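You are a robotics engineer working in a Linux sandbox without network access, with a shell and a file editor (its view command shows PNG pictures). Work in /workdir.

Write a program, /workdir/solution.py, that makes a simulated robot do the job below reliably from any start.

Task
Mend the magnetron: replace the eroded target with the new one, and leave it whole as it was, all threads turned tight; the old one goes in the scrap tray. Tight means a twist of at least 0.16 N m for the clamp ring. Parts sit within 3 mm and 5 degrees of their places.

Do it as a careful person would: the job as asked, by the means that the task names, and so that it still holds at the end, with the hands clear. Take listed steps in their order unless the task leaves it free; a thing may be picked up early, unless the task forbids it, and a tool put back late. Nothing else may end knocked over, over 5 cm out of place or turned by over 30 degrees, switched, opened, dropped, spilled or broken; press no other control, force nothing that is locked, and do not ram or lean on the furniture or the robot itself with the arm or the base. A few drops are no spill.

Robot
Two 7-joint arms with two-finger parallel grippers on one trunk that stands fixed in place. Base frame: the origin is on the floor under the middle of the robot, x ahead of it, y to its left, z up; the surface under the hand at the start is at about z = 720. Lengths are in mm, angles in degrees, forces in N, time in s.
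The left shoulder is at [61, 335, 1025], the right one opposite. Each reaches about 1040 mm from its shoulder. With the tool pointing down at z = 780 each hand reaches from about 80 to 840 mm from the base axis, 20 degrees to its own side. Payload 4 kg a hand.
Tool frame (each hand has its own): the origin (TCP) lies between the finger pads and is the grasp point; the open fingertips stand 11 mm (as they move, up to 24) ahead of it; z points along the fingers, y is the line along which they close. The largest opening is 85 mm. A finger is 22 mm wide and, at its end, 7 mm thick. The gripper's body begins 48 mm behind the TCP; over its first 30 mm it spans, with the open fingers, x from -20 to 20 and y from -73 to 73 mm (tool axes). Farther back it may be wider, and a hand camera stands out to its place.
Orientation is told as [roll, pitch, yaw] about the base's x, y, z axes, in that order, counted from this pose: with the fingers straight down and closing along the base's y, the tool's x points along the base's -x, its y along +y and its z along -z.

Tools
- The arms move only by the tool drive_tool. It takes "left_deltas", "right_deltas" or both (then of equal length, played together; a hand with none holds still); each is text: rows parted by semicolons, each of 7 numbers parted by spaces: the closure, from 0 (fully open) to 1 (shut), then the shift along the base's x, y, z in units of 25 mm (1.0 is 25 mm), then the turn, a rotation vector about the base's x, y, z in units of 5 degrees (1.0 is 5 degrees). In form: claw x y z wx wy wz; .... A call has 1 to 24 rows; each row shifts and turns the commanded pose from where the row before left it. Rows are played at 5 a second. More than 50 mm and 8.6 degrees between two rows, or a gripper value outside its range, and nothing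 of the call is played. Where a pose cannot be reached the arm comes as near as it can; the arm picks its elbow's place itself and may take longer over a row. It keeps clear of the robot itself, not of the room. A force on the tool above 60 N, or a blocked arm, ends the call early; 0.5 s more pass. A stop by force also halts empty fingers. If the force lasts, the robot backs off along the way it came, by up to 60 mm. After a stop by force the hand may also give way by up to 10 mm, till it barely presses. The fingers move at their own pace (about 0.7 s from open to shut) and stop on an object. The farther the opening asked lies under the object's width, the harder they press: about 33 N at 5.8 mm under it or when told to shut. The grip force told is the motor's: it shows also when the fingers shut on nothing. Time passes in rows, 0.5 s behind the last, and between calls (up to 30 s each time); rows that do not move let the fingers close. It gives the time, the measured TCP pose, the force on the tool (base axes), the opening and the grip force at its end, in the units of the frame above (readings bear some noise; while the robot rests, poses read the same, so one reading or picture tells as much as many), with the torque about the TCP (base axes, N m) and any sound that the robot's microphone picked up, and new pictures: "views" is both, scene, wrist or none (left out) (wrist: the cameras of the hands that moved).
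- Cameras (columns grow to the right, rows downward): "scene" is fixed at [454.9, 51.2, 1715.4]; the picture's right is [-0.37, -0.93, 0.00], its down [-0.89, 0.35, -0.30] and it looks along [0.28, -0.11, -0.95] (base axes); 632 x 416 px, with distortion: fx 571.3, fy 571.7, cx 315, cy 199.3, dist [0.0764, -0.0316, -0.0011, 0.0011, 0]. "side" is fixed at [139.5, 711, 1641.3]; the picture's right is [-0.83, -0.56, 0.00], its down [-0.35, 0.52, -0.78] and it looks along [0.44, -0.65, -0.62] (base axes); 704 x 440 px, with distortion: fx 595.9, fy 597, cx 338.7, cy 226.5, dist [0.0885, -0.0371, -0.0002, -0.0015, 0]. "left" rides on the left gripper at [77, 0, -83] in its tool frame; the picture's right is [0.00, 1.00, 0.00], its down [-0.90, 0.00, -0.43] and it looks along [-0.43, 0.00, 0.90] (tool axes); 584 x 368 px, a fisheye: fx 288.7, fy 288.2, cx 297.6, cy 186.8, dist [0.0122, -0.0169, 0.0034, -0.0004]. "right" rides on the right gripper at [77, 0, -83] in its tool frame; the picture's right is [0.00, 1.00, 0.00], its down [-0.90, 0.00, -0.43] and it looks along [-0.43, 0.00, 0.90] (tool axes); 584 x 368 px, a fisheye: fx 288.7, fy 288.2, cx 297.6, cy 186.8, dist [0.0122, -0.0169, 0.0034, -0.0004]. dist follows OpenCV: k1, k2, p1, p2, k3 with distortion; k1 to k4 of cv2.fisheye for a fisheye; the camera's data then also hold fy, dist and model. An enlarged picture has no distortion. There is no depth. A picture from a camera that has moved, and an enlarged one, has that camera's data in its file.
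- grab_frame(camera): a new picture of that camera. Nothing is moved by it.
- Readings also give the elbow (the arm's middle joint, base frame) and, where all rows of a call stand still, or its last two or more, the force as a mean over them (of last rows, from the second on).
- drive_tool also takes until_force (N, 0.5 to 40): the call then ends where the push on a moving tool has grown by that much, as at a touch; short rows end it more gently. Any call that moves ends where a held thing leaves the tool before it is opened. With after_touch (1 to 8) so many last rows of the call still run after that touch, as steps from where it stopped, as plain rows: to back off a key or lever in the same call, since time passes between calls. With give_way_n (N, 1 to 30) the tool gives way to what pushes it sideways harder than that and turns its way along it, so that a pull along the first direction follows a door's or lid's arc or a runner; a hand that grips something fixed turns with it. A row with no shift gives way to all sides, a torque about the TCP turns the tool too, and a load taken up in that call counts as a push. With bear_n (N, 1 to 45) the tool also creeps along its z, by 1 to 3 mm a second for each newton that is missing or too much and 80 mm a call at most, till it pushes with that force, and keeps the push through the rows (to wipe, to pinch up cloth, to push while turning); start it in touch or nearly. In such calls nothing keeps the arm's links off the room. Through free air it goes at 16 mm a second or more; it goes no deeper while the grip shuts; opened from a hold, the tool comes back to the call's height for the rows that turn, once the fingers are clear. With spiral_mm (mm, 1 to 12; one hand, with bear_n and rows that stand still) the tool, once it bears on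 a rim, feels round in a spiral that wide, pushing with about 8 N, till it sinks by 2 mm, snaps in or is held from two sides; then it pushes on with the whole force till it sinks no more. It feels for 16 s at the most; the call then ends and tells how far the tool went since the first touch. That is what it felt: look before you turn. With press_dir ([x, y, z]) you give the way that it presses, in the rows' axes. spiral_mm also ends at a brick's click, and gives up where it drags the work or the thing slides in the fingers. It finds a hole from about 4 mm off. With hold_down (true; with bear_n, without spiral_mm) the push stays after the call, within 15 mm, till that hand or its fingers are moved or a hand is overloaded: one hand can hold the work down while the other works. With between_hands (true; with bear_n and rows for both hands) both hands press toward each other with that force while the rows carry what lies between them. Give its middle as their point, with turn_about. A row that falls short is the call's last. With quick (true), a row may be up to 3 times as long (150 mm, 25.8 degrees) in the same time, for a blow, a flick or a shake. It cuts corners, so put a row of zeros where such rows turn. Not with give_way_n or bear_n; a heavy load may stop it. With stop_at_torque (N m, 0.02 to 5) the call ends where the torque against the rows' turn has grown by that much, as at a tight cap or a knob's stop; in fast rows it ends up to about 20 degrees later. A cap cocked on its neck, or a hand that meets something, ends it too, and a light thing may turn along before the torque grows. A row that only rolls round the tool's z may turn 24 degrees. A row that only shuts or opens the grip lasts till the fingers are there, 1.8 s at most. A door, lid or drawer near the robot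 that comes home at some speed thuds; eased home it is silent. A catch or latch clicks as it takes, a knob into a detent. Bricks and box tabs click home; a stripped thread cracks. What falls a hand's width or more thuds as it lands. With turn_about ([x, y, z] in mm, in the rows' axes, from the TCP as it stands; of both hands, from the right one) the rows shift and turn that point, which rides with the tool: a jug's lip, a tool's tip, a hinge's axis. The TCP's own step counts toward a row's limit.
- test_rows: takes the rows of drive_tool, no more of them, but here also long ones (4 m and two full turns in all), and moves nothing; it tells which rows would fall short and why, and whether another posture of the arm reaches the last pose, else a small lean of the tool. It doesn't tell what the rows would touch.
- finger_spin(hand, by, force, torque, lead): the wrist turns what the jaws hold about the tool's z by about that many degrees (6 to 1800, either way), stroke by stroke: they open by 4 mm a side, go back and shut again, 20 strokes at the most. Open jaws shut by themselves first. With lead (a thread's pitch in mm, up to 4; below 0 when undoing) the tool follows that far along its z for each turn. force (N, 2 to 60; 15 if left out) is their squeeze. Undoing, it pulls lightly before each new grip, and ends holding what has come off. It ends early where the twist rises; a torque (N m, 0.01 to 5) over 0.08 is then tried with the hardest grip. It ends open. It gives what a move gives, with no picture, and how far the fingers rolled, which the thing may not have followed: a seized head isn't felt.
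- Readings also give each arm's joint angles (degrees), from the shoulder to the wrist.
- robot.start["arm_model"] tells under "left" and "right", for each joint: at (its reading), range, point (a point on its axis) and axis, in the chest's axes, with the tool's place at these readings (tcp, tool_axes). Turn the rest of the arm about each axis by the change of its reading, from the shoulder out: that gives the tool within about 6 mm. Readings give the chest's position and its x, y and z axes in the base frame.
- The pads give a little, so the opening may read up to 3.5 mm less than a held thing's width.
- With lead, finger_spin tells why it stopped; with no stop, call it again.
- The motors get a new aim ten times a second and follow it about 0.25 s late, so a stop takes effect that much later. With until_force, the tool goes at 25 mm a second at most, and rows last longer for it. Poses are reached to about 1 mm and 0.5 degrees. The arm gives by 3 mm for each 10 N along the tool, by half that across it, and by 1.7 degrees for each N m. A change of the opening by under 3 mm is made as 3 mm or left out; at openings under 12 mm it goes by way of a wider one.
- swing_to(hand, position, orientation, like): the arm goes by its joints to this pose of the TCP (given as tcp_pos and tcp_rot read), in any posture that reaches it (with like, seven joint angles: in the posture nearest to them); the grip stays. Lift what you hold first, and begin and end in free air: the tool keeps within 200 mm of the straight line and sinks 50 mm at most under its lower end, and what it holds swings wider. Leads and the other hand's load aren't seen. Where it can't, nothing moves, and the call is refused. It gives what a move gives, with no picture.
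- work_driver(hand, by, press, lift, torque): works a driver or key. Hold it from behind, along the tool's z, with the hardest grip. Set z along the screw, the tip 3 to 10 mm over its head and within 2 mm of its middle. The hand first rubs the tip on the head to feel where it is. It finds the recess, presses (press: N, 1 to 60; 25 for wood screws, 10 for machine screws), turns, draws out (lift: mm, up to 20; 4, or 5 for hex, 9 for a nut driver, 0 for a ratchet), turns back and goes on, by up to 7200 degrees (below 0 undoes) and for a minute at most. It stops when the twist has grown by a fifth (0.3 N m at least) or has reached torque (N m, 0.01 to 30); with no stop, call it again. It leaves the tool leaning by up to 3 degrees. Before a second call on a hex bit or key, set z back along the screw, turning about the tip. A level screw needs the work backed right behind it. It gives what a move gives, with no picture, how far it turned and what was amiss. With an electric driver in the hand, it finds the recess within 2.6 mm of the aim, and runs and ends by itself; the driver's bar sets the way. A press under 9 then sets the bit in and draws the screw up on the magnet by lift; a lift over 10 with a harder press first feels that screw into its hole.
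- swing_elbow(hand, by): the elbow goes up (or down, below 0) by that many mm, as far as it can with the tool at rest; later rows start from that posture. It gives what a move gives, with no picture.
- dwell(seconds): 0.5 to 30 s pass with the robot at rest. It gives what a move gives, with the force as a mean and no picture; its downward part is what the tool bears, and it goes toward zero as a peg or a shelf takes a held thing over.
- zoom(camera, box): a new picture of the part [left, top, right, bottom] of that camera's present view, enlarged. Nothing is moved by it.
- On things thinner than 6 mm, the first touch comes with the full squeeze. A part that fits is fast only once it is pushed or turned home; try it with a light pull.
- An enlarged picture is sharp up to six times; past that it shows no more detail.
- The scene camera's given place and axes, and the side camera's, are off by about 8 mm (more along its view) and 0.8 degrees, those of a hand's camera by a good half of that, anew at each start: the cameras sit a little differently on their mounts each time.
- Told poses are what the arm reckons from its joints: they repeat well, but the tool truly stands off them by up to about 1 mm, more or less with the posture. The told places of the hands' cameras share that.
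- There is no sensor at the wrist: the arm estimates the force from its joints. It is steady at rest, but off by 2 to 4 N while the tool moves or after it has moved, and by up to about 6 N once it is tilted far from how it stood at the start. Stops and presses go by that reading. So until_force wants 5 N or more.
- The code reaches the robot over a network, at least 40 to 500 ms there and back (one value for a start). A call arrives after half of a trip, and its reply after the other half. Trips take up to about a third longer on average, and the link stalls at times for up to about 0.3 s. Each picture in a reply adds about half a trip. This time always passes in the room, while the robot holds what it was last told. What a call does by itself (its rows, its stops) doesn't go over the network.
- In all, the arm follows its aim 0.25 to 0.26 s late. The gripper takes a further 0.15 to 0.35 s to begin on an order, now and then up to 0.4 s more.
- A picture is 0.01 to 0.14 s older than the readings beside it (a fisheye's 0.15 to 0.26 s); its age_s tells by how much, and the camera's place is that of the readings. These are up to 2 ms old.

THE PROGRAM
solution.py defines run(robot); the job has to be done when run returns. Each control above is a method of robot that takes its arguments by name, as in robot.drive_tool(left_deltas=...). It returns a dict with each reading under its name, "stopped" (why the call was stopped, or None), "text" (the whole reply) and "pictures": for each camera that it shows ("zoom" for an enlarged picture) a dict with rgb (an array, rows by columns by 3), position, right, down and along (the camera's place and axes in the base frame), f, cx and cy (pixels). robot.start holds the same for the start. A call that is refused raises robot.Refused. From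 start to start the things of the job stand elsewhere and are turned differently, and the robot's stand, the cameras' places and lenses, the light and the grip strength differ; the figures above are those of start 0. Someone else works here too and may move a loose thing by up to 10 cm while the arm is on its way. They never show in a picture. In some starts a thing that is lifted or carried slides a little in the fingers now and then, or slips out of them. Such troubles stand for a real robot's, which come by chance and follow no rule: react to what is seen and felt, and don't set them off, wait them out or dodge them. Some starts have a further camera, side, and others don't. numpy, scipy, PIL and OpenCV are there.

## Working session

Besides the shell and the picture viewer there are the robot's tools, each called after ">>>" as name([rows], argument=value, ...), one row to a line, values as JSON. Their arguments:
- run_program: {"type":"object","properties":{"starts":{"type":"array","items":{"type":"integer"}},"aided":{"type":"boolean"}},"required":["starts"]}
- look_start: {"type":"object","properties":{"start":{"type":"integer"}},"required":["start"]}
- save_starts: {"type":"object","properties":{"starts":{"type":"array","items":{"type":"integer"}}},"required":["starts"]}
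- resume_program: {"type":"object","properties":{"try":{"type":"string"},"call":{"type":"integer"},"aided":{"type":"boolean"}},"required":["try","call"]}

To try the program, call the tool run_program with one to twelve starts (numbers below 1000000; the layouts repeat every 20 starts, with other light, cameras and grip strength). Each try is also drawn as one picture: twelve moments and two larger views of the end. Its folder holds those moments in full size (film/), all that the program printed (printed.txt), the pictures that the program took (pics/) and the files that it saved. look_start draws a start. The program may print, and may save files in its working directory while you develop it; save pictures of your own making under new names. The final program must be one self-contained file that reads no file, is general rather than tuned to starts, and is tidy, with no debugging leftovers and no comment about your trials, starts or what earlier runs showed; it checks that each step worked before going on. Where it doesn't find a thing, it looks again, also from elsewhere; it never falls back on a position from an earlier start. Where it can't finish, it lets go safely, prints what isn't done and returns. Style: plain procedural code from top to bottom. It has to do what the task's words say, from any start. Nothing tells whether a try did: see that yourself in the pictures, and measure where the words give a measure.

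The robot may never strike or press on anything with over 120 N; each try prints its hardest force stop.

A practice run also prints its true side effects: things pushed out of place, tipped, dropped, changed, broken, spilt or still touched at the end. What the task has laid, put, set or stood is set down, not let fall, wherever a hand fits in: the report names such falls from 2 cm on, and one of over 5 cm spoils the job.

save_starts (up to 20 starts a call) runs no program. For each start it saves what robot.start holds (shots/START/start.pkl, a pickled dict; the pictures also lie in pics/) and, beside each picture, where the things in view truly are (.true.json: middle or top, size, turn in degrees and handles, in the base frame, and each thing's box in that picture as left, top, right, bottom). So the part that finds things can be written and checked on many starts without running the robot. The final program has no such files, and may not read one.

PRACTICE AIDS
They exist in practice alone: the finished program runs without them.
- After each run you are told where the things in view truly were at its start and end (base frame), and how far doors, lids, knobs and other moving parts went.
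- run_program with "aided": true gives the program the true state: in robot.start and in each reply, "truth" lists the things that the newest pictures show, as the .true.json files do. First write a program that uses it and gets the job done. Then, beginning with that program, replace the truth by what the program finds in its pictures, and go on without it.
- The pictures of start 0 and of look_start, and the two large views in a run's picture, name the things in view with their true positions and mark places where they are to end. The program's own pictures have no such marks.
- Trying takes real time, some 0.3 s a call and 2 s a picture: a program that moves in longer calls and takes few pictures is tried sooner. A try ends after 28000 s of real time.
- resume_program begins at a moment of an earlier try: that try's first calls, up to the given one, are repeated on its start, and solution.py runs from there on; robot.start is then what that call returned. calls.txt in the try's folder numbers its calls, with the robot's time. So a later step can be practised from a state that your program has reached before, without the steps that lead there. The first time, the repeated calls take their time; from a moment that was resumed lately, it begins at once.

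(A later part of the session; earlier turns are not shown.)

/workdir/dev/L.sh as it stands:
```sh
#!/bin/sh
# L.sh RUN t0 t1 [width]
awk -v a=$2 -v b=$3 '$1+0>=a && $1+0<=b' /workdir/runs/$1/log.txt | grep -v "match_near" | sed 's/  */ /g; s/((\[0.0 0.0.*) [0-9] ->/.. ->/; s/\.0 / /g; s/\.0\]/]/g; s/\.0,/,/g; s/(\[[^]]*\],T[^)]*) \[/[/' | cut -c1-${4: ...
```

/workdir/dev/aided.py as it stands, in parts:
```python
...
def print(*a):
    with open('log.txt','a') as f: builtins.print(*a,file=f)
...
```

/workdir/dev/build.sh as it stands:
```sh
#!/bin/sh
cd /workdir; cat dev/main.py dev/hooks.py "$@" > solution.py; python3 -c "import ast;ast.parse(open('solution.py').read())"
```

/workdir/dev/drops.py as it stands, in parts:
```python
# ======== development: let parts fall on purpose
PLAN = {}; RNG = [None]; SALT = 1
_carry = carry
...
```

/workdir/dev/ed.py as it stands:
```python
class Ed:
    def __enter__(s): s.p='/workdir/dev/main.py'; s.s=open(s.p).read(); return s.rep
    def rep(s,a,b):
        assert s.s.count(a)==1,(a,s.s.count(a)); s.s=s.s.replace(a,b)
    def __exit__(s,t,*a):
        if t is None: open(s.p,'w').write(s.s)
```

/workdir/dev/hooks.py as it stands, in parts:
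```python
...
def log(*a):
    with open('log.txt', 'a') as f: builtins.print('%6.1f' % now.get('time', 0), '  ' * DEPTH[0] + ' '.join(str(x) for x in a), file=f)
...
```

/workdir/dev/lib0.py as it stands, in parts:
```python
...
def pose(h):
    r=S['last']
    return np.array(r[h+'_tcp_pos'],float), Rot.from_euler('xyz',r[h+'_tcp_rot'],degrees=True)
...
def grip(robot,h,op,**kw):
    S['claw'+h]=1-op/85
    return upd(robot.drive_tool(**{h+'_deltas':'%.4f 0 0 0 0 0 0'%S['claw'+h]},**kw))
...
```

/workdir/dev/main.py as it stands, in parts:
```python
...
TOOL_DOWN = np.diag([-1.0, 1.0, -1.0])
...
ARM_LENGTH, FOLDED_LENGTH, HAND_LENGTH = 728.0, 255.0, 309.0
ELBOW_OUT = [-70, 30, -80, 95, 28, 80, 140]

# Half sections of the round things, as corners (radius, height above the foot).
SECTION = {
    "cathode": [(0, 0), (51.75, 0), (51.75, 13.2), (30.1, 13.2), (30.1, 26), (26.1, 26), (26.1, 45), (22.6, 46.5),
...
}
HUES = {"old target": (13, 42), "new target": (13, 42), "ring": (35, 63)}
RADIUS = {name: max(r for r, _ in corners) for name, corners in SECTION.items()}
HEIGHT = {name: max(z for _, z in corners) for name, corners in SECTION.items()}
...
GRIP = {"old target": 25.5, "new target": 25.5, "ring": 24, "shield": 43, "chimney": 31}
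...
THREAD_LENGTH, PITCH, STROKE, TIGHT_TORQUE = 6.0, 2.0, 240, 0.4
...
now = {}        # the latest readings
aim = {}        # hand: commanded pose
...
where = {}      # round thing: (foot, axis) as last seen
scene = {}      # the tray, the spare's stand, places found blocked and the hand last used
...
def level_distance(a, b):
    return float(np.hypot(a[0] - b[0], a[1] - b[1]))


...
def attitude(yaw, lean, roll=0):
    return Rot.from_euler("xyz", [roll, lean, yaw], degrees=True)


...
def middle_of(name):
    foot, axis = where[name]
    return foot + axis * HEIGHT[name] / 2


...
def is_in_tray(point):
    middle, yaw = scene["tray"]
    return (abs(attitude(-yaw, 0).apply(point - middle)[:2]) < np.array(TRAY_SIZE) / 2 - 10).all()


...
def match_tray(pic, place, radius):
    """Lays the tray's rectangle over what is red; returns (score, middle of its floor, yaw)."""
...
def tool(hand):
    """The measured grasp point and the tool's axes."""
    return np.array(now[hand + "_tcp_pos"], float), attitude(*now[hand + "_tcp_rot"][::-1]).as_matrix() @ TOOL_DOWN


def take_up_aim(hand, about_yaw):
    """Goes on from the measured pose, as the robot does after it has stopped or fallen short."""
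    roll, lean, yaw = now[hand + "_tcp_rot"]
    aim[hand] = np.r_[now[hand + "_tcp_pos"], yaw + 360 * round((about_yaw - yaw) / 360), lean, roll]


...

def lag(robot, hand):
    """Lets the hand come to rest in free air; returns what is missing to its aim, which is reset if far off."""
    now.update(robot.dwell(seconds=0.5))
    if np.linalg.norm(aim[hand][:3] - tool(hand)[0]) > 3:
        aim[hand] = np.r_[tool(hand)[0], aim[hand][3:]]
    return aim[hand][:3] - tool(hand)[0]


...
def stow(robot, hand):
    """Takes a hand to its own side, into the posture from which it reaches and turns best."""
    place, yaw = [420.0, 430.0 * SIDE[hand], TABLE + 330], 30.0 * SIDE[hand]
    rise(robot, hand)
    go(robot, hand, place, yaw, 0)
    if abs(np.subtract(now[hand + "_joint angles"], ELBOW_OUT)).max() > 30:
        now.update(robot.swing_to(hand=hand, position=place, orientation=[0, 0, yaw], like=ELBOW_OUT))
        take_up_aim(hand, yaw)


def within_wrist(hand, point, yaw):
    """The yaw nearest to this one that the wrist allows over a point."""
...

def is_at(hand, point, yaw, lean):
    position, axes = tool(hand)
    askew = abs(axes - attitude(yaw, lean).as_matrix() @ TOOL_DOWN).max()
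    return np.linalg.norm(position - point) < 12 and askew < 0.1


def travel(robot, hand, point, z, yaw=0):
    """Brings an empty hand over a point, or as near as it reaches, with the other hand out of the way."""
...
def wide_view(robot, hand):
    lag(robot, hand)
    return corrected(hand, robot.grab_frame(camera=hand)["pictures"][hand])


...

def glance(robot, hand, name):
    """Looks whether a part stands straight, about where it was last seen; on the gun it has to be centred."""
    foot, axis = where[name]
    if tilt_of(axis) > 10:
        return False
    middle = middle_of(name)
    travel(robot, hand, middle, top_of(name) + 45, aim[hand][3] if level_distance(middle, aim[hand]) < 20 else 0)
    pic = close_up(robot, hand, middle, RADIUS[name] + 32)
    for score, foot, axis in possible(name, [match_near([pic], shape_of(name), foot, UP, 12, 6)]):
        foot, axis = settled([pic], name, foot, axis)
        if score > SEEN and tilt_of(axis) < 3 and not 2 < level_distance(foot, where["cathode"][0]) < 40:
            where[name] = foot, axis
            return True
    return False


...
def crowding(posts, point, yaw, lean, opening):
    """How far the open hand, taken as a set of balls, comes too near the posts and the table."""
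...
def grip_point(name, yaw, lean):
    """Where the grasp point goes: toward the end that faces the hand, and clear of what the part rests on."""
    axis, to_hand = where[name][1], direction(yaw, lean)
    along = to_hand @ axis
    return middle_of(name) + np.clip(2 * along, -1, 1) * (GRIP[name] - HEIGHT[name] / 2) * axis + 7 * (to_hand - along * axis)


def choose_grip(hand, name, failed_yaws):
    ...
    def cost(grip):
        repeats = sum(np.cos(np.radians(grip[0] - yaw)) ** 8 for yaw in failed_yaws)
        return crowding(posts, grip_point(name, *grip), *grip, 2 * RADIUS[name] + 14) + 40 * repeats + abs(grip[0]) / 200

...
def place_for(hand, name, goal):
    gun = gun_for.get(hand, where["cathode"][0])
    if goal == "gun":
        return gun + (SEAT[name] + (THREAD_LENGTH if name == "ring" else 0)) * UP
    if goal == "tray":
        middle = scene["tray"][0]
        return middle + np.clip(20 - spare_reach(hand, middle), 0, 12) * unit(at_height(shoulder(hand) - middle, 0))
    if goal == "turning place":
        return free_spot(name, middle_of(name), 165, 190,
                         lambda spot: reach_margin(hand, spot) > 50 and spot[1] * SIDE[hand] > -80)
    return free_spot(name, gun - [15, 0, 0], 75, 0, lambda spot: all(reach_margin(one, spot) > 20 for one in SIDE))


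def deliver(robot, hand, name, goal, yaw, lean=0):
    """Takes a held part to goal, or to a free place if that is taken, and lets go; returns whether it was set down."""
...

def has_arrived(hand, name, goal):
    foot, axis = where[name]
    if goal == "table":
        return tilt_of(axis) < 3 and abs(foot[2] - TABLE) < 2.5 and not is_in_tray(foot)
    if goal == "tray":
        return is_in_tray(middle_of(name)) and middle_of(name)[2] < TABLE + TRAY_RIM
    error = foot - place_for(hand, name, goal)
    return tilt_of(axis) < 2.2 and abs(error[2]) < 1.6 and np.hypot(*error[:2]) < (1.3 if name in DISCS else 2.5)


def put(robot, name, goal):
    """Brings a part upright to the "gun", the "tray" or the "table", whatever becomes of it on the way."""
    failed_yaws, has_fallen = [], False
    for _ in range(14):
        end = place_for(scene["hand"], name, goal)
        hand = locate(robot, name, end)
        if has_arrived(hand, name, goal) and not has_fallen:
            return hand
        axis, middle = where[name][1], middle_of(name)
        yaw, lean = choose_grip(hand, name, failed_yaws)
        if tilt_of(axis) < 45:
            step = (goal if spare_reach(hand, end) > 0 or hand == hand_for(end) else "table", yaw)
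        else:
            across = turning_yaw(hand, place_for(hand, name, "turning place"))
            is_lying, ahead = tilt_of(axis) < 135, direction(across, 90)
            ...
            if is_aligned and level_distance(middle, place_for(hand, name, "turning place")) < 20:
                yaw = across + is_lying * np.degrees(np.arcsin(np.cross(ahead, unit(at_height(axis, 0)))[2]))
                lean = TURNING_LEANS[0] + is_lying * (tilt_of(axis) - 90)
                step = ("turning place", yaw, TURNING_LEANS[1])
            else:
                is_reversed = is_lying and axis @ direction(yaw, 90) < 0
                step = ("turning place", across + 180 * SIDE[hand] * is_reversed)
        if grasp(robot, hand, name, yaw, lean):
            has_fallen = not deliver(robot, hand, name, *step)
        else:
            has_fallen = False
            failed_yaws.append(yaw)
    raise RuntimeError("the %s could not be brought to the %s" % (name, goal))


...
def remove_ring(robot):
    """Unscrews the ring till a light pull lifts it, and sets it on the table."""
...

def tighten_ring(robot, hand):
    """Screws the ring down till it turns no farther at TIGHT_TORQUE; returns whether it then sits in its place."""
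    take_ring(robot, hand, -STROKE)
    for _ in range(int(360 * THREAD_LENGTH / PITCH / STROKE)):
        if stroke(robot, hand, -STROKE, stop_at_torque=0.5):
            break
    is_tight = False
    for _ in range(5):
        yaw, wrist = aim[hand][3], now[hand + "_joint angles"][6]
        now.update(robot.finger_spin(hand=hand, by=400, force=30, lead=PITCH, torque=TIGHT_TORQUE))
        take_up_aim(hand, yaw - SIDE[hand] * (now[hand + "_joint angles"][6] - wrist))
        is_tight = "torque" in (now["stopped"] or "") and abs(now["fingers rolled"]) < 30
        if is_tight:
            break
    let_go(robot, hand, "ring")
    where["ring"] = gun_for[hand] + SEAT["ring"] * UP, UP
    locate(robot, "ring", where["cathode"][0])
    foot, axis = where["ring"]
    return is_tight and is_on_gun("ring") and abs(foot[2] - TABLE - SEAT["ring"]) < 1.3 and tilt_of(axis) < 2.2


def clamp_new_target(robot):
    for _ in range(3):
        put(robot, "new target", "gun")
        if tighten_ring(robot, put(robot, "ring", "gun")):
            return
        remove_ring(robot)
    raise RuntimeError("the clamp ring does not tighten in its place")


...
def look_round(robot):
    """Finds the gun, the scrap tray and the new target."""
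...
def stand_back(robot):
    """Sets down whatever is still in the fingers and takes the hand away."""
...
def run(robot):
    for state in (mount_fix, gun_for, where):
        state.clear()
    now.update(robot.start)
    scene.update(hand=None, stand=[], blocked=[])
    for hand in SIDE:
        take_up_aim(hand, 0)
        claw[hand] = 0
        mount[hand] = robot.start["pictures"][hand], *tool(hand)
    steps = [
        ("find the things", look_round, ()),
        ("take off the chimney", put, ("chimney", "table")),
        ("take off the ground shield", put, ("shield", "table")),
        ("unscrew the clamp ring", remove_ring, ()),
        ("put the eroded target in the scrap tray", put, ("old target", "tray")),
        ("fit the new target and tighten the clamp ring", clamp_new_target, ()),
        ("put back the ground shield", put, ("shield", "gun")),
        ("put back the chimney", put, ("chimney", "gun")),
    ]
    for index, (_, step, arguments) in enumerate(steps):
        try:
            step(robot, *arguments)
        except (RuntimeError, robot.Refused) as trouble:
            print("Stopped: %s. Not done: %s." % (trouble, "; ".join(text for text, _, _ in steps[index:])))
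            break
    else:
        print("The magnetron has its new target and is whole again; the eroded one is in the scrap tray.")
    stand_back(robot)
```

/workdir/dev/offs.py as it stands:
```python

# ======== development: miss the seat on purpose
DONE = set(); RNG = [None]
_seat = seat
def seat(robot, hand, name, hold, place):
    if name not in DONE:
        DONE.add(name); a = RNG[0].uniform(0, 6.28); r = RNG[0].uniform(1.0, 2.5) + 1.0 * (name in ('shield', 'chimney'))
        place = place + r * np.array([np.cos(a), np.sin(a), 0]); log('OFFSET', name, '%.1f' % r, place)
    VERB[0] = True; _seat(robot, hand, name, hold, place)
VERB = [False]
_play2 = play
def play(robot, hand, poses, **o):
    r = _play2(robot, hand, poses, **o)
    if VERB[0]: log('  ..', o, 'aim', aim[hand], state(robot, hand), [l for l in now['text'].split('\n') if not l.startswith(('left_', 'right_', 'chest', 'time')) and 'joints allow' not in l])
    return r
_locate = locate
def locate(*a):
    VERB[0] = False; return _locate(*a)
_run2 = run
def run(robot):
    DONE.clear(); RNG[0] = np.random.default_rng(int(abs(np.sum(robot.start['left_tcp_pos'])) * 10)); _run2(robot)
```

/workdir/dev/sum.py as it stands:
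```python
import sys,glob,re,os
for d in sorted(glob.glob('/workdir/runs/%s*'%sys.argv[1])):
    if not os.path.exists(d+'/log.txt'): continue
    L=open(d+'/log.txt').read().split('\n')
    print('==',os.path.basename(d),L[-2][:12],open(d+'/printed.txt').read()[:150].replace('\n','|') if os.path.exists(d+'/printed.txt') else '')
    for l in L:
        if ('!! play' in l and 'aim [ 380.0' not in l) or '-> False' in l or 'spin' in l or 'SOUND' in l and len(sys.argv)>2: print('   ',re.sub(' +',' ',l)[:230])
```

```bash
cd /workdir; PYTHONPATH=dev python3 - <<'EOF'
from ed import Ed
with Ed() as rep:
    rep('''def lag(robot, hand):
    """Lets the hand come to rest in free air; returns what is missing to its aim, which is reset if far off."""
    now.update(robot.dwell(seconds=0.5))
    if np.linalg.norm(aim[hand][:3] - tool(hand)[0]) > 3:
        aim[hand] = np.r_[tool(hand)[0], aim[hand][3:]]
''','''def is_at(hand, point, yaw, lean, slack=12):
    """Whether the hand is within slack mm, and about half as many degrees, of a pose."""
    position, axes = tool(hand)
    askew = abs(axes - attitude(yaw, lean).as_matrix() @ TOOL_DOWN).max()
    return np.linalg.norm(position - point) < slack and askew < slack / 110


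def lag(robot, hand):
    """Lets the hand come to rest in free air; returns what is missing to its aim, which is reset if far off."""
    now.update(robot.dwell(seconds=0.5))
    if not is_at(hand, aim[hand][:3], *aim[hand][3:5], slack=3):
        take_up_aim(hand, aim[hand][3])
''')
    rep('''def is_at(hand, point, yaw, lean):
    position, axes = tool(hand)
    askew = abs(axes - attitude(yaw, lean).as_matrix() @ TOOL_DOWN).max()
    return np.linalg.norm(position - point) < 12 and askew < 0.1


''','')
    rep('''        now.update(robot.swing_to(hand=hand, position=place, orientation=[0, 0, yaw], like=ELBOW_OUT))
        take_up_aim(hand, yaw)''','''        try:
            now.update(robot.swing_to(hand=hand, position=place, orientation=[0, 0, yaw], like=ELBOW_OUT))
            take_up_aim(hand, yaw)
        except robot.Refused:
            print("The %s arm cannot change its posture and goes on as it is." % hand)''')
    rep('''def glance(robot, hand, name):''','''def tray_has_moved(robot, hand):
    """Looks at the tray from close above, and notes its place if that is a new one."""
    score, middle, yaw = match_tray(wide_view(robot, hand), scene["tray"][0], 120)
    has_moved = score > 0.3 and level_distance(middle, scene["tray"][0]) > 6
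    if has_moved:
        scene["tray"] = middle, yaw
    return has_moved


def glance(robot, hand, name):''')
    rep('''        if goal == "tray":
            score, *tray = match_tray(wide_view(robot, hand), place, 120)
            if score > 0.3 and level_distance(tray[0], scene["tray"][0]) > 6:
                scene["tray"] = tray
                continue
''','''        if goal == "tray" and tray_has_moved(robot, hand):
            continue
''')
    rep('''def has_arrived(hand, name, goal):
    foot, axis = where[name]
''','''def has_arrived(robot, hand, name, goal):
    foot, axis = where[name]
''')
    rep('''    if goal == "tray":
        return is_in_tray(middle_of(name)) and''','''    if goal == "tray":
        if is_in_tray(middle_of(name)):
            tray_has_moved(robot, hand)
        return is_in_tray(middle_of(name)) and''')
    rep('''def put(robot, name, goal):
    """Brings a part upright to the "gun", the "tray" or the "table", whatever becomes of it on the way."""
    failed_yaws, has_fallen = [], False
''','''def put(robot, name, goal, anew=False):
    """Brings a part upright to the "gun", the "tray" or the "table"; returns the hand that is then over it.

    With anew, or after a fall, the part is lifted and set down even if it seems to be there already.
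    """
    failed_yaws = []
''')
    rep('if has_arrived(hand, name, goal) and not has_fallen:','if not anew and has_arrived(robot, hand, name, goal):')
    rep('''            has_fallen = not deliver(robot, hand, name, *step)
        else:
            has_fallen = False
''','''            anew = not deliver(robot, hand, name, *step)
        else:
            anew = False
''')
    rep('''def tighten_ring(robot, hand):
    """Screws the ring down till it turns no farther at TIGHT_TORQUE; returns whether it then sits in its place."""''',
    '''def tighten_ring(robot, hand, slack):
    """Screws the ring down till it turns no farther at TIGHT_TORQUE; returns whether it is then at its height."""''')
    rep('SEAT["ring"]) < 1.3 and','SEAT["ring"]) < slack and')
    rep('''def clamp_new_target(robot):
    for _ in range(3):
        put(robot, "new target", "gun")
        if tighten_ring(robot, put(robot, "ring", "gun")):
''','''def clamp_new_target(robot):
    """A ring that stays high is cocked or has the target askew under it, so both are then fitted anew."""
    for attempt, slack in enumerate((1.3, 1.3, 2.5)):
        put(robot, "new target", "gun", anew=attempt > 0)
        hand = put(robot, "ring", "gun")
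        if tighten_ring(robot, hand, slack):
''')
    s=open('dev/main.py').read(); old=s[s.index('    steps = [\n'):]
    rep(old,'''    to_do = ["open the gun", "put the eroded target in the scrap tray", "fit the new target and tighten the clamp ring",
             "put back the ground shield", "put back the chimney"]
    try:
        look_round(robot)
        put(robot, "chimney", "table")
        put(robot, "shield", "table")
        remove_ring(robot)
        to_do.pop(0)
        put(robot, "old target", "tray")
        to_do.pop(0)
        clamp_new_target(robot)
        to_do.pop(0)
        put(robot, "shield", "gun")
        to_do.pop(0)
        put(robot, "chimney", "gun")
        print("The magnetron has its new target and is whole again; the eroded one is in the scrap tray.")
    except (RuntimeError, robot.Refused) as trouble:
        print("Stopped: %s. Not done: %s." % (trouble, "; ".join(to_do)))
    stand_back(robot)
''')
    rep('''    along = to_hand @ axis
    return middle_of(name) + np.clip(2 * along, -1, 1) * (GRIP[name] - HEIGHT[name] / 2) * axis + 7 * (to_hand - along * axis)''',
    '''    along = to_hand @ axis
    lengthwise = np.clip(2 * along, -1, 1) * (GRIP[name] - HEIGHT[name] / 2)
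    return middle_of(name) + lengthwise * axis + 7 * (to_hand - along * axis)''')
    rep('''        return crowding(posts, grip_point(name, *grip), *grip, 2 * RADIUS[name] + 14) + 40 * repeats + abs(grip[0]) / 200''',
    '''        crowded = crowding(posts, grip_point(name, *grip), *grip, 2 * RADIUS[name] + 14)
        return crowded + 40 * repeats + abs(grip[0]) / 200''')
    rep('''# Half sections of the round things, as corners (radius, height above the foot).
''','''# Half sections of the round things, as corners (radius, height above the foot). Each corner shows as a circle,
# so the old target has two more, for the edges of its eroded track.
''')
    rep('''HUES = {''','''# Hues of the copper and brass parts.
HUES = {''')
    rep('''ELBOW_OUT = [''','''# Joint angles of a stowed arm.
ELBOW_OUT = [''')
EOF
awk 'length>120{print FILENAME": "FNR": "length}' dev/main.py; python3 -m pyflakes dev/main.py 2>&1 | head; sed -i 's/SALT = 1/SALT = 2/' dev/drops.py; sed -i 's/r = RNG\[0\].uniform(1.0, 2.5) + 1.0/r = RNG[0].uniform(1.0, 2.5) + 1.0/' dev/offs.py; sh dev/build.sh dev/offs.py
```

```text
python3.13: No module named pyflakes
```

>>> run_program(starts=[74,73,75,77,78], aided=true)

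```text
start 74: the program ran to its end; ended at 639 s after 341 calls; force stops 0; side effects: none; picture: runs/024_start74/film.png
truly, at the start (base frame, mm): target middle [640.0, -160.0, 748.0], turned -90.0 degrees; ground shield middle [650.0, 10.0, 775.0], turned -90.0 degrees; gun chimney middle [650.0, 10.0, 815.0], turned -90.0 degrees; clamp ring middle [650.0, 10.0, 784.0], turned -90.0 degrees; eroded target middle [650.0, 10.0, 786.0], turned -90.0 degrees; scrap top [622.0, 181.0, 724.0], turned -87.0 degrees; scrap tray middle [622.0, 181.0, 732.0], turned -87.0 degrees; thumb nut middle [605.0, 360.0, 726.0], turned -90.0 degrees; thumb nut middle [605.0, 425.0, 726.0], turned -90.0 degrees; water cap middle [690.0, 390.0, 731.0], turned -90.0 degrees; coated wafer middle [605.0, -400.0, 755.0], turned 0.0 degrees; ceramic insulator middle [605.0, 495.0, 729.0], turned -90.0 degrees; dummy wafer middle [635.0, -400.0, 755.0], turned 0.0 degrees
truly, at the end (base frame, mm): target middle [650.0, 10.0, 786.0], turned -89.0 degrees; ground shield middle [650.0, 10.0, 775.0], turned -58.0 degrees; gun chimney middle [650.0, 10.0, 815.0], turned -38.0 degrees; clamp ring middle [650.0, 10.0, 784.0], turned -81.0 degrees; eroded target middle [622.0, 178.0, 728.0], turned -90.0 degrees; scrap top [622.0, 181.0, 724.0], turned -87.0 degrees; coated wafer middle [605.0, -400.0, 755.0], turned 0.0 degrees; dummy wafer middle [635.0, -400.0, 755.0], turned 0.0 degrees; thumb nut middle [605.0, 425.0, 726.0], turned -90.0 degrees; ceramic insulator middle [605.0, 495.0, 729.0], turned -90.0 degrees; thumb nut middle [605.0, 360.0, 726.0], turned -90.0 degrees; baffle disc middle [665.0, -400.0, 755.0], turned 0.0 degrees; ceramic insulator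 middle [605.0, 555.0, 729.0], turned -90.0 degrees; coated wafer middle [695.0, -400.0, 755.0], turned 0.0 degrees; water cap middle [690.0, 390.0, 731.0], turned -90.0 degrees; emitter block middle [680.0, 505.0, 727.0], turned -86.0 degrees
The magnetron has its new target and is whole again; the eroded one is in the scrap tray.

start 73: the program ran to its end; ended at 536 s after 278 calls; force stops 0; side effects: none; picture: runs/024_start73/film.png
truly, at the start (base frame, mm): target middle [590.0, -110.0, 748.0], turned -90.0 degrees; ground shield middle [600.0, 60.0, 775.0], turned -90.0 degrees; gun chimney middle [600.0, 60.0, 815.0], turned -90.0 degrees; clamp ring middle [600.0, 60.0, 784.0], turned -90.0 degrees; eroded target middle [600.0, 60.0, 786.0], turned -90.0 degrees; scrap top [601.0, 276.0, 724.0], turned -126.0 degrees; coated wafer middle [555.0, -350.0, 755.0], turned 0.0 degrees; scrap tray middle [601.0, 276.0, 732.0], turned -126.0 degrees; dummy wafer middle [585.0, -350.0, 755.0], turned 0.0 degrees; baffle disc middle [615.0, -350.0, 755.0], turned 0.0 degrees
truly, at the end (base frame, mm): target middle [600.0, 60.0, 786.0], turned -90.0 degrees; ground shield middle [601.0, 60.0, 775.0], turned -90.0 degrees; gun chimney middle [601.0, 61.0, 815.0], turned -87.0 degrees; clamp ring middle [600.0, 60.0, 784.0], turned -117.0 degrees; eroded target middle [599.0, 271.0, 728.0], turned -85.0 degrees; scrap top [601.0, 276.0, 724.0], turned -126.0 degrees; coated wafer middle [555.0, -350.0, 755.0], turned 0.0 degrees; dummy wafer middle [585.0, -350.0, 755.0], turned 0.0 degrees; thumb nut middle [555.0, 410.0, 726.0], turned -90.0 degrees; thumb nut middle [555.0, 475.0, 726.0], turned -90.0 degrees; baffle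 disc middle [615.0, -350.0, 755.0], turned 0.0 degrees; ceramic insulator middle [555.0, 545.0, 729.0], turned -90.0 degrees; coated wafer middle [645.0, -350.0, 755.0], turned 0.0 degrees; water cap middle [640.0, 440.0, 731.0], turned -90.0 degrees; ceramic insulator middle [555.0, 605.0, 729.0], turned -90.0 degrees; coated wafer middle [675.0, -350.0, 755.0], turned 0.0 degrees
The magnetron has its new target and is whole again; the eroded one is in the scrap tray.

start 75: the program ran to its end; ended at 498 s after 267 calls; force stops 0; side effects: none; picture: runs/024_start75/film.png
truly, at the start (base frame, mm): target middle [540.0, -110.0, 748.0], turned -90.0 degrees; ground shield middle [550.0, 60.0, 775.0], turned -90.0 degrees; gun chimney middle [550.0, 60.0, 815.0], turned -90.0 degrees; clamp ring middle [550.0, 60.0, 784.0], turned -90.0 degrees; eroded target middle [550.0, 60.0, 786.0], turned -90.0 degrees; scrap top [484.0, 263.0, 724.0], turned -106.0 degrees; scrap tray middle [484.0, 263.0, 732.0], turned -106.0 degrees; coated wafer middle [505.0, -350.0, 755.0], turned 0.0 degrees; dummy wafer middle [535.0, -350.0, 755.0], turned 0.0 degrees; baffle disc middle [565.0, -350.0, 755.0], turned 0.0 degrees; coated wafer middle [595.0, -350.0, 755.0], turned 0.0 degrees; coated wafer middle [625.0, -350.0, 755.0], turned 0.0 degrees; thumb nut middle [505.0, 410.0, 726.0], turned -90.0 degrees; water cap middle [590.0, 440.0, 731.0], turned -90.0 degrees; thumb nut middle [505.0, 475.0, 726.0], turned -90.0 degrees; ceramic insulator middle [505.0, 545.0, 729.0], turned -90.0 degrees
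truly, at the end (base frame, mm): target middle [550.0, 60.0, 786.0], turned -90.0 degrees; ground shield middle [550.0, 61.0, 775.0], turned -90.0 degrees; gun chimney middle [550.0, 61.0, 815.0], turned -90.0 degrees; clamp ring middle [550.0, 60.0, 784.0], turned -103.0 degrees; eroded target middle [484.0, 263.0, 728.0], turned -88.0 degrees; scrap top [484.0, 263.0, 724.0], turned -106.0 degrees; coated wafer middle [505.0, -350.0, 755.0], turned 0.0 degrees; dummy wafer middle [535.0, -350.0, 755.0], turned 0.0 degrees; thumb nut middle [505.0, 410.0, 726.0], turned -90.0 degrees; thumb nut middle [505.0, 475.0, 726.0], turned -90.0 degrees; baffle disc middle [565.0, -350.0, 755.0], turned 0.0 degrees; ceramic insulator middle [505.0, 545.0, 729.0], turned -90.0 degrees; coated wafer middle [595.0, -350.0, 755.0], turned 0.0 degrees; water cap middle [590.0, 440.0, 731.0], turned -90.0 degrees; coated wafer middle [625.0, -350.0, 755.0], turned 0.0 degrees; scrap tray middle [484.0, 263.0, 732.0], turned -106.0 degrees
The magnetron has its new target and is whole again; the eroded one is in the scrap tray.

start 77: the program ran to its end; ended at 497 s after 268 calls; force stops 0; side effects: none; picture: runs/024_start77/film.png
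truly, at the start (base frame, mm): target middle [540.0, -160.0, 748.0], turned -90.0 degrees; ground shield middle [550.0, 10.0, 775.0], turned -90.0 degrees; gun chimney middle [550.0, 10.0, 815.0], turned -90.0 degrees; clamp ring middle [550.0, 10.0, 784.0], turned -90.0 degrees; eroded target middle [550.0, 10.0, 786.0], turned -90.0 degrees; scrap top [576.0, 171.0, 724.0], turned -111.0 degrees; scrap tray middle [576.0, 171.0, 732.0], turned -111.0 degrees; thumb nut middle [505.0, 360.0, 726.0], turned -90.0 degrees; coated wafer middle [505.0, -400.0, 755.0], turned 0.0 degrees; dummy wafer middle [535.0, -400.0, 755.0], turned 0.0 degrees; water cap middle [590.0, 390.0, 731.0], turned -90.0 degrees; baffle disc middle [565.0, -400.0, 755.0], turned 0.0 degrees; coated wafer middle [595.0, -400.0, 755.0], turned 0.0 degrees; thumb nut middle [505.0, 425.0, 726.0], turned -90.0 degrees; coated wafer middle [625.0, -400.0, 755.0], turned 0.0 degrees; magnetron leaflet middle [789.0, 21.0, 853.0], turned -91.0 degrees
truly, at the end (base frame, mm): target middle [550.0, 10.0, 786.0], turned -88.0 degrees; ground shield middle [550.0, 11.0, 775.0], turned -97.0 degrees; gun chimney middle [551.0, 11.0, 815.0], turned -88.0 degrees; clamp ring middle [550.0, 10.0, 784.0], turned -104.0 degrees; eroded target middle [573.0, 168.0, 728.0], turned -90.0 degrees; scrap top [576.0, 171.0, 724.0], turned -111.0 degrees; coated wafer middle [505.0, -400.0, 755.0], turned 0.0 degrees; dummy wafer middle [535.0, -400.0, 755.0], turned 0.0 degrees; baffle disc middle [565.0, -400.0, 755.0], turned 0.0 degrees; thumb nut middle [505.0, 425.0, 726.0], turned -90.0 degrees; ceramic insulator middle [505.0, 495.0, 729.0], turned -90.0 degrees; thumb nut middle [505.0, 360.0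, 726.0], turned -90.0 degrees; coated wafer middle [595.0, -400.0, 755.0], turned 0.0 degrees; coated wafer middle [625.0, -400.0, 755.0], turned 0.0 degrees; water cap middle [590.0, 390.0, 731.0], turned -90.0 degrees; emitter block middle [580.0, 505.0, 727.0], turned -86.0 degrees
The magnetron has its new target and is whole again; the eroded one is in the scrap tray.

start 78: the program ran to its end; ended at 589 s after 300 calls; force stops 0; side effects: none; picture: runs/024_start78/film.png
truly, at the start (base frame, mm): target middle [540.0, -110.0, 748.0], turned -90.0 degrees; ground shield middle [550.0, 60.0, 775.0], turned -90.0 degrees; gun chimney middle [550.0, 60.0, 815.0], turned -90.0 degrees; clamp ring middle [550.0, 60.0, 784.0], turned -90.0 degrees; eroded target middle [550.0, 60.0, 786.0], turned -90.0 degrees; scrap top [418.0, 44.0, 724.0], turned -10.0 degrees; coated wafer middle [505.0, -350.0, 755.0], turned 0.0 degrees; dummy wafer middle [535.0, -350.0, 755.0], turned 0.0 degrees; baffle disc middle [565.0, -350.0, 755.0], turned 0.0 degrees; thumb nut middle [505.0, 410.0, 726.0], turned -90.0 degrees; coated wafer middle [595.0, -350.0, 755.0], turned 0.0 degrees; coated wafer middle [625.0, -350.0, 755.0], turned 0.0 degrees; water cap middle [590.0, 440.0, 731.0], turned -90.0 degrees; thumb nut middle [505.0, 475.0, 726.0], turned -90.0 degrees; ceramic insulator middle [505.0, 545.0, 729.0], turned -90.0 degrees; emitter block middle [580.0, 555.0, 727.0], turned -86.0 degrees
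truly, at the end (base frame, mm): target middle [550.0, 60.0, 786.0], turned -94.0 degrees; ground shield middle [550.0, 60.0, 775.0], turned -88.0 degrees; gun chimney middle [551.0, 60.0, 815.0], turned -90.0 degrees; clamp ring middle [550.0, 60.0, 784.0], turned -87.0 degrees; eroded target middle [416.0, 42.0, 728.0], turned -93.0 degrees; scrap top [418.0, 44.0, 724.0], turned -10.0 degrees; coated wafer middle [505.0, -350.0, 755.0], turned 0.0 degrees; dummy wafer middle [535.0, -350.0, 755.0], turned 0.0 degrees; thumb nut middle [505.0, 410.0, 726.0], turned -90.0 degrees; thumb nut middle [505.0, 475.0, 726.0], turned -90.0 degrees; baffle disc middle [565.0, -350.0, 755.0], turned 0.0 degrees; ceramic insulator middle [505.0, 545.0, 729.0], turned -90.0 degrees; coated wafer middle [595.0, -350.0, 755.0], turned 0.0 degrees; water cap middle [590.0, 440.0, 731.0], turned -90.0 degrees; coated wafer middle [625.0, -350.0, 755.0], turned 0.0 degrees; ceramic insulator middle [505.0, 605.0, 729.0], turned -90.0 degrees
The magnetron has its new target and is whole again; the eroded one is in the scrap tray.
```

```bash
cd /workdir; python3 dev/sum.py 024 | cut -c1-200; grep -E "(grasp|deliver|glance|examine|lower).*(chimney|shield)" runs/024_start74/log.txt | sed 's/  */ /g; s/\.0 / /g; s/\.0\]/]/g; s/\.0,/,/g; s/(\[[^]]*\],T[^)]*) \[/[/' | cut -c1-170
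```

```text
== 024_start73  535.6 END The magnetron has its new target and is whole again; the eroded one is in the scrap tray.|
     350.3 !! play left {'bear_n': 10, 'spiral_mm': 3, 'press_dir': [0, 0, -1]} stopped in row 2 (left hand): it sank and bears again, or is held from two sides; the commanded pose is now the measured
     407.5 spin 140.0 the twist at the wrist rose to the torque asked for
     434.7 spin 1.0 the twist at the wrist rose to the torque asked for
     486.1 !! play left {'bear_n': 10, 'spiral_mm': 3, 'press_dir': [0, 0, -1]} stopped in row 2 (left hand): it sank and bears again, or is held from two sides; the commanded pose is now the measured
     524.4 !! play left {'bear_n': 10, 'spiral_mm': 3, 'press_dir': [0, 0, -1]} stopped in row 2 (left hand): it sank and bears again, or is held from two sides; the commanded pose is now the measured
== 024_start74  639.1 END The magnetron has its new target and is whole again; the eroded one is in the scrap tray.|
     55.8 !! play left {} None err 2.6 aim [ 420.0 430.0 1050.0 30.0 0.0 0.0] [14.0, 10.4, 35.6, 96.0, -6.2, 75.6, 173.1]
     109.9 !! play right {'until_force': 8} stopped in row 8 (right hand): the held thing left the tool; the commanded pose is now the measured one err 0.0 aim [520.5 10.1 814.8 -0.4 -0.4 -0.2] [16.5,
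     115.5 deliver -> False op 68.5 F [-0.5, 1.0, 0.7] p [520.0, 10.1, 859.7] r [-0.2, -0.4, -0.4] j7 119.0 
     115.5 glance right chimney -> False mid [537.5 10.1 740.0] T90.0@0 TRUE [650.0, 10.0, 815.0] tilt 0 
     168.8 !! play right {} stopped in row 3 (right hand): the held thing left the tool; the commanded pose is now the measured one err 0.0 aim [623.1 -19.9 845.0 0.4 0.0 0.1] [9.8, 66.8, -58.6, 53.0,
     168.8 carry right shield ([ 0.3 0.0 13.1],T180.0@0) [560.2 -90.1 720.0] 0.00 0 802.40 -> False op 2.0 F [0.0, 1.1, 1.5] p [623.1, -19.9, 845.0] r [0.1, 0.0, 0.4] j7 127.1 
     174.6 deliver -> False op 71.5 F [-0.5, 0.9, 1.8] p [622.8, -19.3, 890.2] r [0.0, 0.0, 0.3] j7 128.9 
     174.6 glance right shield -> False mid [652.0 -19.9 740.0] T90.0@0 TRUE [650.0, 10.0, 775.0] tilt 0 
     395.5 !! play right {'bear_n': 10, 'spiral_mm': 3, 'press_dir': [0, 0, -1]} stopped in row 2 (right hand): it sank and bears again, or is held from two sides; the commanded pose is now the measur
     425.6 !! play right {'bear_n': 10, 'spiral_mm': 3, 'press_dir': [0, 0, -1]} stopped in row 2 (right hand): it sank and bears again, or is held from two sides; the commanded pose is now the measur
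     511.6 spin 118.0 the twist at the wrist rose to the torque asked for
     538.8 spin 1.0 the twist at the wrist rose to the torque asked for
     626.1 !! play right {'bear_n': 10, 'spiral_mm': 3, 'press_dir': [0, 0, -1]} stopped in row 2 (right hand): it sank and bears again, or is held from two sides; the commanded pose is now the measur
== 024_start75  497.7 END The magnetron has its new target and is whole again; the eroded one is in the scrap tray.|
     285.8 !! play left {'bear_n': 10, 'spiral_mm': 3, 'press_dir': [0, 0, -1]} stopped in row 2 (left hand): it sank and bears again, or is held from two sides; the commanded pose is now the measured
     377.1 spin 124.0 the twist at the wrist rose to the torque asked for
     404.1 spin 2.0 the twist at the wrist rose to the torque asked for
     487.1 !! play left {'bear_n': 10, 'spiral_mm': 3, 'press_dir': [0, 0, -1]} stopped in row 2 (left hand): it sank and bears again, or is held from two sides; the commanded pose is now the measured
== 024_start77  497.4 END The magnetron has its new target and is whole again; the eroded one is in the scrap tray.|
     276.9 !! play left {'bear_n': 10, 'spiral_mm': 3, 'press_dir': [0, 0, -1]} stopped in row 2 (left hand): it sank and bears again, or is held from two sides; the commanded pose is now the measured
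     317.7 !! play left {'bear_n': 10, 'spiral_mm': 3, 'press_dir': [0, 0, -1]} stopped in row 2 (left hand): it sank and bears again, or is held from two sides; the commanded pose is now the measured
     378.7 spin 124.0 the twist at the wrist rose to the torque asked for
     406.3 spin 1.0 the twist at the wrist rose to the torque asked for
     454.1 !! play left {'bear_n': 10, 'spiral_mm': 3, 'press_dir': [0, 0, -1]} stopped in row 2 (left hand): it sank and bears again, or is held from two sides; the commanded pose is now the measured
     488.8 !! play left {'bear_n': 10, 'spiral_mm': 3, 'press_dir': [0, 0, -1]} stopped in row 2 (left hand): it sank and bears again, or is held from two sides; the commanded pose is now the measured
== 024_start78  589.2 END The magnetron has its new target and is whole again; the eroded one is in the scrap tray.|
     148.3 glance left shield -> False mid [320.9 -79.9 771.2] T0.2@145 TRUE [320.0, -78.0, 749.0] tilt 0 
     263.7 !! play left {} None err 2.1 aim [ 420.0 430.0 1050.0 30.0 0.0 0.0] [15.7, 10.6, 38.7, 95.9, -7.0, 76.0, 174.0]
     450.2 spin 118.0 the twist at the wrist rose to the torque asked for
     477.3 spin 2.0 the twist at the wrist rose to the torque asked for
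     534.8 !! play right {'bear_n': 10, 'spiral_mm': 3, 'press_dir': [0, 0, -1]} stopped in row 2 (right hand): it sank and bears again, or is held from two sides; the commanded pose is now the measur
     574.0 !! play right {'bear_n': 10, 'spiral_mm': 3, 'press_dir': [0, 0, -1]} stopped in row 2 (right hand): it sank and bears again, or is held from two sides; the commanded pose is now the measur
 95.1 glance right chimney -> True mid [650 10 815.3] T0.2@2 TRUE [650, 10, 815] tilt 0 
 103.3 grasp right chimney 0.00 0 -> True op 55.2 F [-0.4, 1.1, 1.4] p [650, 9.5, 828.4] r [-0.2, -0.4, -0.4] j7 135.7 
 103.3 > deliver right chimney table 0.00
 109.9 lower right chimney [520.2 9.9 720] -> 64.42 op 28 F [-0.3, -0.1, 1.8] p [520.5, 10.1, 814.8] r [-0.2, -0.4, -0.4] j7 117.4 
 115.5 glance right chimney -> False mid [537.5 10.1 740] T90.0@0 TRUE [650, 10, 815] tilt 0 
 122.8 examine right chimney [537.5 10.1 740] -> True mid [544 13.9 735.8] T0.3@166 TRUE [544, 14, 737] tilt 0 
 132.6 grasp right chimney 0.00 0 -> True op 54.8 F [-0.8, -0.3, 1.4] p [545, 13.8, 750.5] r [-0.1, 0.1, -0.2] j7 110.6 
 132.6 > deliver right chimney table 0.00
 146.7 lower right chimney [520.2 9.9 720] -> -1.34 op 54.8 F [-1, 0.3, 2] p [521, 10.1, 750.5] r [0, 0, -0.2] j7 106.8 
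 151 glance right chimney -> True mid [520.2 10.3 736.9] T0.1@20 TRUE [520, 10, 737] tilt 0 
 155.9 glance right shield -> True mid [650 10 775.7] T0.0@-89 TRUE [650, 10, 775] tilt 0 
 164.3 grasp right shield 0.00 0 -> True op 58.8 F [-1.4, 0.2, 2.2] p [650.3, 9.7, 788.8] r [0.1, 0, 0.3] j7 130.8 
 164.3 > deliver right shield table 0.00
 174.6 glance right shield -> False mid [652 -19.9 740] T90.0@0 TRUE [650, 10, 775] tilt 0 
 183.1 examine right shield [652 -19.9 740] -> True mid [650.2 9.9 775.3] T0.1@116 TRUE [650, 10, 775] tilt 0 
 193.1 grasp right shield 0.00 0 -> True op 58.8 F [-0.6, 0.8, 2.1] p [649.9, 10, 789.1] r [0.1, 0.1, 0.1] j7 130.8 
 193.1 > deliver right shield table 0.00
 206.5 lower right shield [560.2 -90.1 720] -> -0.03 op 58.8 F [-0.2, 0.7, -0.1] p [559, -89.6, 763.1] r [0, 0.1, 0.1] j7 115.4 
 211.1 glance right shield -> True mid [558.9 -89.4 750] T0.4@-1 TRUE [559, -89, 749] tilt 0 
 564.2 glance right shield -> True mid [558.7 -89.3 750.1] T0.5@5 TRUE [559, -89, 749] tilt 0 
 572.6 grasp right shield 0.00 0 -> True op 58.8 F [-0.5, 0.9, 1.1] p [558, -88.8, 762.8] r [0, -0.2, -0.2] j7 143.3 
 572.6 > deliver right shield gun 0.00
 588.1 lower right shield [647.7 11 746] -> 0.58 op 58.8 F [1.5, -1, -1.3] p [648.6, 10.5, 788.8] r [0, -0.4, -0.2] j7 144 
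 592.7 glance right shield -> True mid [649.4 10.4 775.7] T0.1@-87 TRUE [650, 10, 775] tilt 0 
 597.8 glance right chimney -> True mid [520.1 10.5 737] T0.1@-57 TRUE [520, 10, 737] tilt 0 
 605.5 grasp right chimney 0.00 0 -> True op 54.8 F [-0.4, 0.5, 2.5] p [519.6, 10.5, 750.2] r [-0.2, 0.3, 0.2] j7 133.1 
 605.5 > deliver right chimney gun 0.00
 618.1 lower right chimney [650.9 12.8 798] -> 7.25 op 54.8 F [-0.2, 0.4, 2] p [650.4, 12.9, 834.5] r [-0.2, 0.3, 0.2] j7 145 
 631.4 glance right chimney -> True mid [650.1 9.7 815.1] T0.2@23 TRUE [650, 10, 815] tilt 0 
```

```bash
cd /workdir; sh dev/L.sh 024_start78 105 165 230
```

```text
 105.6 grasp left shield 0.00 0 -> True op 58.8 F [-1, -1.1, -0.7] p [549.8, 60, 789.3] r [0, -0.1, 0.1] j7 127.8 
 105.6 > deliver left shield table 0.00
 112 carry left shield [430.9 -90.6 720] 0.00 0 802.40 -> True op 60.8 F [0.7, -1.8, -3] p [429.1, -90.8, 844.9] r [0, -0.1, 0.1] j7 110.2 
 117.5 lower left shield [430.9 -90.6 720] -> 22.65 op 60.8 F [0.6, -2, -1.9] p [432, -90.2, 785.8] r [-0.1, 0, 0] j7 108.6 
 125.2 carry left shield [370.9 179.4 720] 0.00 0 802.40 -> True op 59.5 F [0.2, -1.4, -2.7] p [367.9, 178.5, 846.1] r [-0.1, 0, 0.1] j7 123.7 
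 130.7 lower left shield [370.9 179.4 720] -> 22.55 op 59.5 F [-0.3, -2.3, -4.1] p [370.4, 180.5, 785.7] r [-0.1, 0, 0] j7 115.8 
 138.1 carry left shield [320.9 -80.6 720] 0.00 0 802.40 -> True op 59.5 F [0.3, -2, -3] p [319.5, -80.1, 845.1] r [-0.1, 0, 0.1] j7 96.5 
 143.7 lower left shield [320.9 -80.6 720] -> 21.85 op 59.5 F [2, -3.1, -5.2] p [320.2, -79.9, 785] r [-0.1, 0, 0.1] j7 93.2 
 146.3 deliver -> True op 71.2 F [-0.7, -0.6, 0.8] p [318.9, -80.2, 830.6] r [0.2, -0.1, 0] j7 95.4 
 148.3 pic 16
 148.3 glance left shield -> False mid [320.9 -79.9 771.2] T0.2@145 TRUE [320, -78, 749] tilt 0 
 153.1 pic 17
 156.5 pic 18
 156.5 identify ({},{}) shield [320.9 -79.9 771.2] -> (0.61,[321 -78.4 718.8],T0.3@83) 
 156.5 examine left shield [320.9 -79.9 771.2] -> True mid [321 -78.3 748] T0.3@83 TRUE [320, -78, 749] tilt 0 
 156.5 put -> left 
 156.5 > remove_ring 
 164.7 pic 19
 164.7 glance left ring -> True mid [550.4 59.7 783.8] T0.1@-134 TRUE [550, 60, 784] tilt 0 
```

```bash
cd /workdir; cat > dev/u10.py <<'EOF'
import glob,re,numpy as np
n=0
for f in sorted(glob.glob('runs/01[6-9]*/log.txt')+glob.glob('runs/02*/log.txt')):
    L=open(f).read().split('\n')
    for i,l in enumerate(L):
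        m=re.search(r'lower (\w+) ([a-z ]+) \(.*\) \[([^\]]*)\] -> ([-\d.]+) op ([\d.]+)',l)
        if m:
            n+=1
            if abs(float(m.group(4)))>2.3 and 'OFFSET' not in ''.join(L[i-8:i]): print(f[5:16],l[:6],m.groups())
        m=re.search(r'match_near \(\{\}\) \{\} \[([^\]]*)\] T0.0@0 9 6 -> \(([\d.]+),\[([^\]]*)\],T([\d.]+)',l)
        if m:
            d=np.array(m.group(3).split(),float)-np.array(m.group(1).split(),float)-[0,0,2]
            if np.linalg.norm(d)>2.2 or float(m.group(4))>2 or float(m.group(2))<0.45: print(f[5:16],l[:6],'in hand',m.group(2),d.round(1),m.group(4))
print(n)
EOF
python3 dev/u10.py
```

```text
018_start31  415.9 in hand 0.68 [-0.4 -0.7 -5.7] 0.3
022_start57 1485.8 in hand 0.68 [1.2 1.9 2.9] 3.0
022_start58  637.5 in hand 0.70 [ 0.1  0.1 -4.2] 0.6
023_start76  321.2 in hand 0.70 [ 0.5  0.5 -4.7] 0.9
023_start76  459.4 in hand 0.61 [ 0.5  0.6 -5. ] 0.1
024_start74  412.2 in hand 0.73 [-0.9  0.4  1.1] 3.7
024_start74  452.8 in hand 0.66 [ 0.3  0.  -5.3] 0.1
024_start77  446.1 in hand 0.64 [ 0.2  0.6 -2.5] 0.1
0
```

```bash
cd /workdir; grep -h " lower " runs/024_start78/log.txt | head -2; sed -i 's/r.lower (\\w+) (\[a-z \]+) \\(\.\*\\) \\\[/r"lower (\\w+) ([a-z ]+) \\(.*\\) \\[/' dev/u10.py; python3 - <<'EOF'
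import glob,re
n=0
for f in sorted(glob.glob('/workdir/runs/01[6-9]*/log.txt')+glob.glob('/workdir/runs/02*/log.txt')):
    L=open(f).read().split('\n')
    for i,l in enumerate(L):
        m=re.search(r'lower +(\w+) ([a-z ]+) \(.*\) \[([^\]]*)\] -> ([-\d.]+) op ([\d.]+)',l)
        if m:
            n+=1
            if abs(float(m.group(4)))>2.3 and 'OFFSET' not in ''.join(L[i-8:i]): print(f[14:25],l[:6],*m.groups())
print(n)
EOF
```

```text
  86.6     lower  left chimney ([-0.5 -0.0 13.7],T179.9@0) [480.9 169.4 720.0] -> -0.10 op 55.2 F [0.3, -0.5, 1.2] p [480.9, 170.4, 750.7] r [0.1, 0.1, 0.1] j7 127.0 
 117.5     lower  left shield ([-0.7 -0.0 13.8],T179.9@0) [430.9 -90.6 720.0] -> 22.65 op 60.8 F [0.6, -2.0, -1.9] p [432.0, -90.2, 785.8] r [-0.1, 0.0, 0.0] j7 108.6 
016_start21  211.6 right ring  490.1 -189.3  720.0 3.02 49.7
017_start22  202.8 left ring 470.5 219.4 720.0 2.86 49.6
017_start23  240.5 right ring 420.0  70.0 720.0 2.55 49.7
017_start23  284.9 right old target 533.2 147.2 724.0 69.43 0.0
017_start24  264.1 left old target 703.2 108.1 724.0 5.79 37.4
017_start27  233.8 right ring 529.7 170.2 720.0 2.90 49.6
017_start27  580.4 right shield 649.7  60.2 746.0 3.44 58.8
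018_start23  252.5 right ring 420.1  69.9 720.0 2.31 49.7
018_start29  227.9 left ring 430.0 159.6 720.0 2.62 49.7
018_start30  119.7 right chimney 519.9  59.8 720.0 2.40 55.2
018_start31  211.6 right ring  499.5 -199.6  720.0 9.38 49.6
018_start31  224.6 right ring 439.5 -19.6 720.0 9.08 49.6
018_start31  236.9 right ring  419.5 -129.6  720.0 8.98 49.6
018_start31  267.6 right old target 519.5 130.4 720.0 2.90 37.6
019_start37  352.1 left chimney 279.8  -0.1 720.0 6.29 53.1
019_start37  387.6 left chimney 279.8 -10.1 720.0 10.57 54.8
019_start37  401.6 left chimney  329.8 -200.1  720.0 93.57 54.8
019_start37  522.6 left shield  279.8 -320.1  720.0 3.17 58.3
022_start53  230.6 right chimney 380.2  70.2 720.0 -3.39 52.8
022_start55  215.9 left chimney 330.0  60.1 720.0 24.35 54.0
022_start55  231.9 left chimney 340.0 460.1 720.0 24.55 54.0
022_start55  250.0 left chimney 280.0 -79.9 720.0 23.95 54.0
022_start57  198.6 left chimney 330.2  19.8 720.0 8.96 1.8
022_start57  354.3 left chimney 330.2 119.8 720.0 -5.38 52.1
023_start74  516.2 right ring 490.2 109.9 720.0 3.42 49.5
023_start74  727.4 left ring 490.2 109.9 720.0 4.54 49.5
023_start74  945.9 left ring 490.2 109.9 720.0 4.73 49.5
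023_start79  201.4 left ring 459.9 -89.8 720.0 3.20 49.5
024_start73  210.8 left ring 511.5 160.5 720.0 10.53 49.1
024_start73  224.5 left ring 401.5 -19.5 720.0 10.23 49.1
024_start73  237.4 left ring 401.5 140.5 720.0 10.03 49.1
024_start74  109.9 right chimney 520.2   9.9 720.0 64.42 28.0
024_start74  307.0 right ring 490.2 109.9 720.0 2.41 49.5
024_start78  117.5 left shield 430.9 -90.6 720.0 22.65 60.8
024_start78  130.7 left shield 370.9 179.4 720.0 22.55 59.5
024_start78  143.7 left shield 320.9 -80.6 720.0 21.85 59.5
333
```

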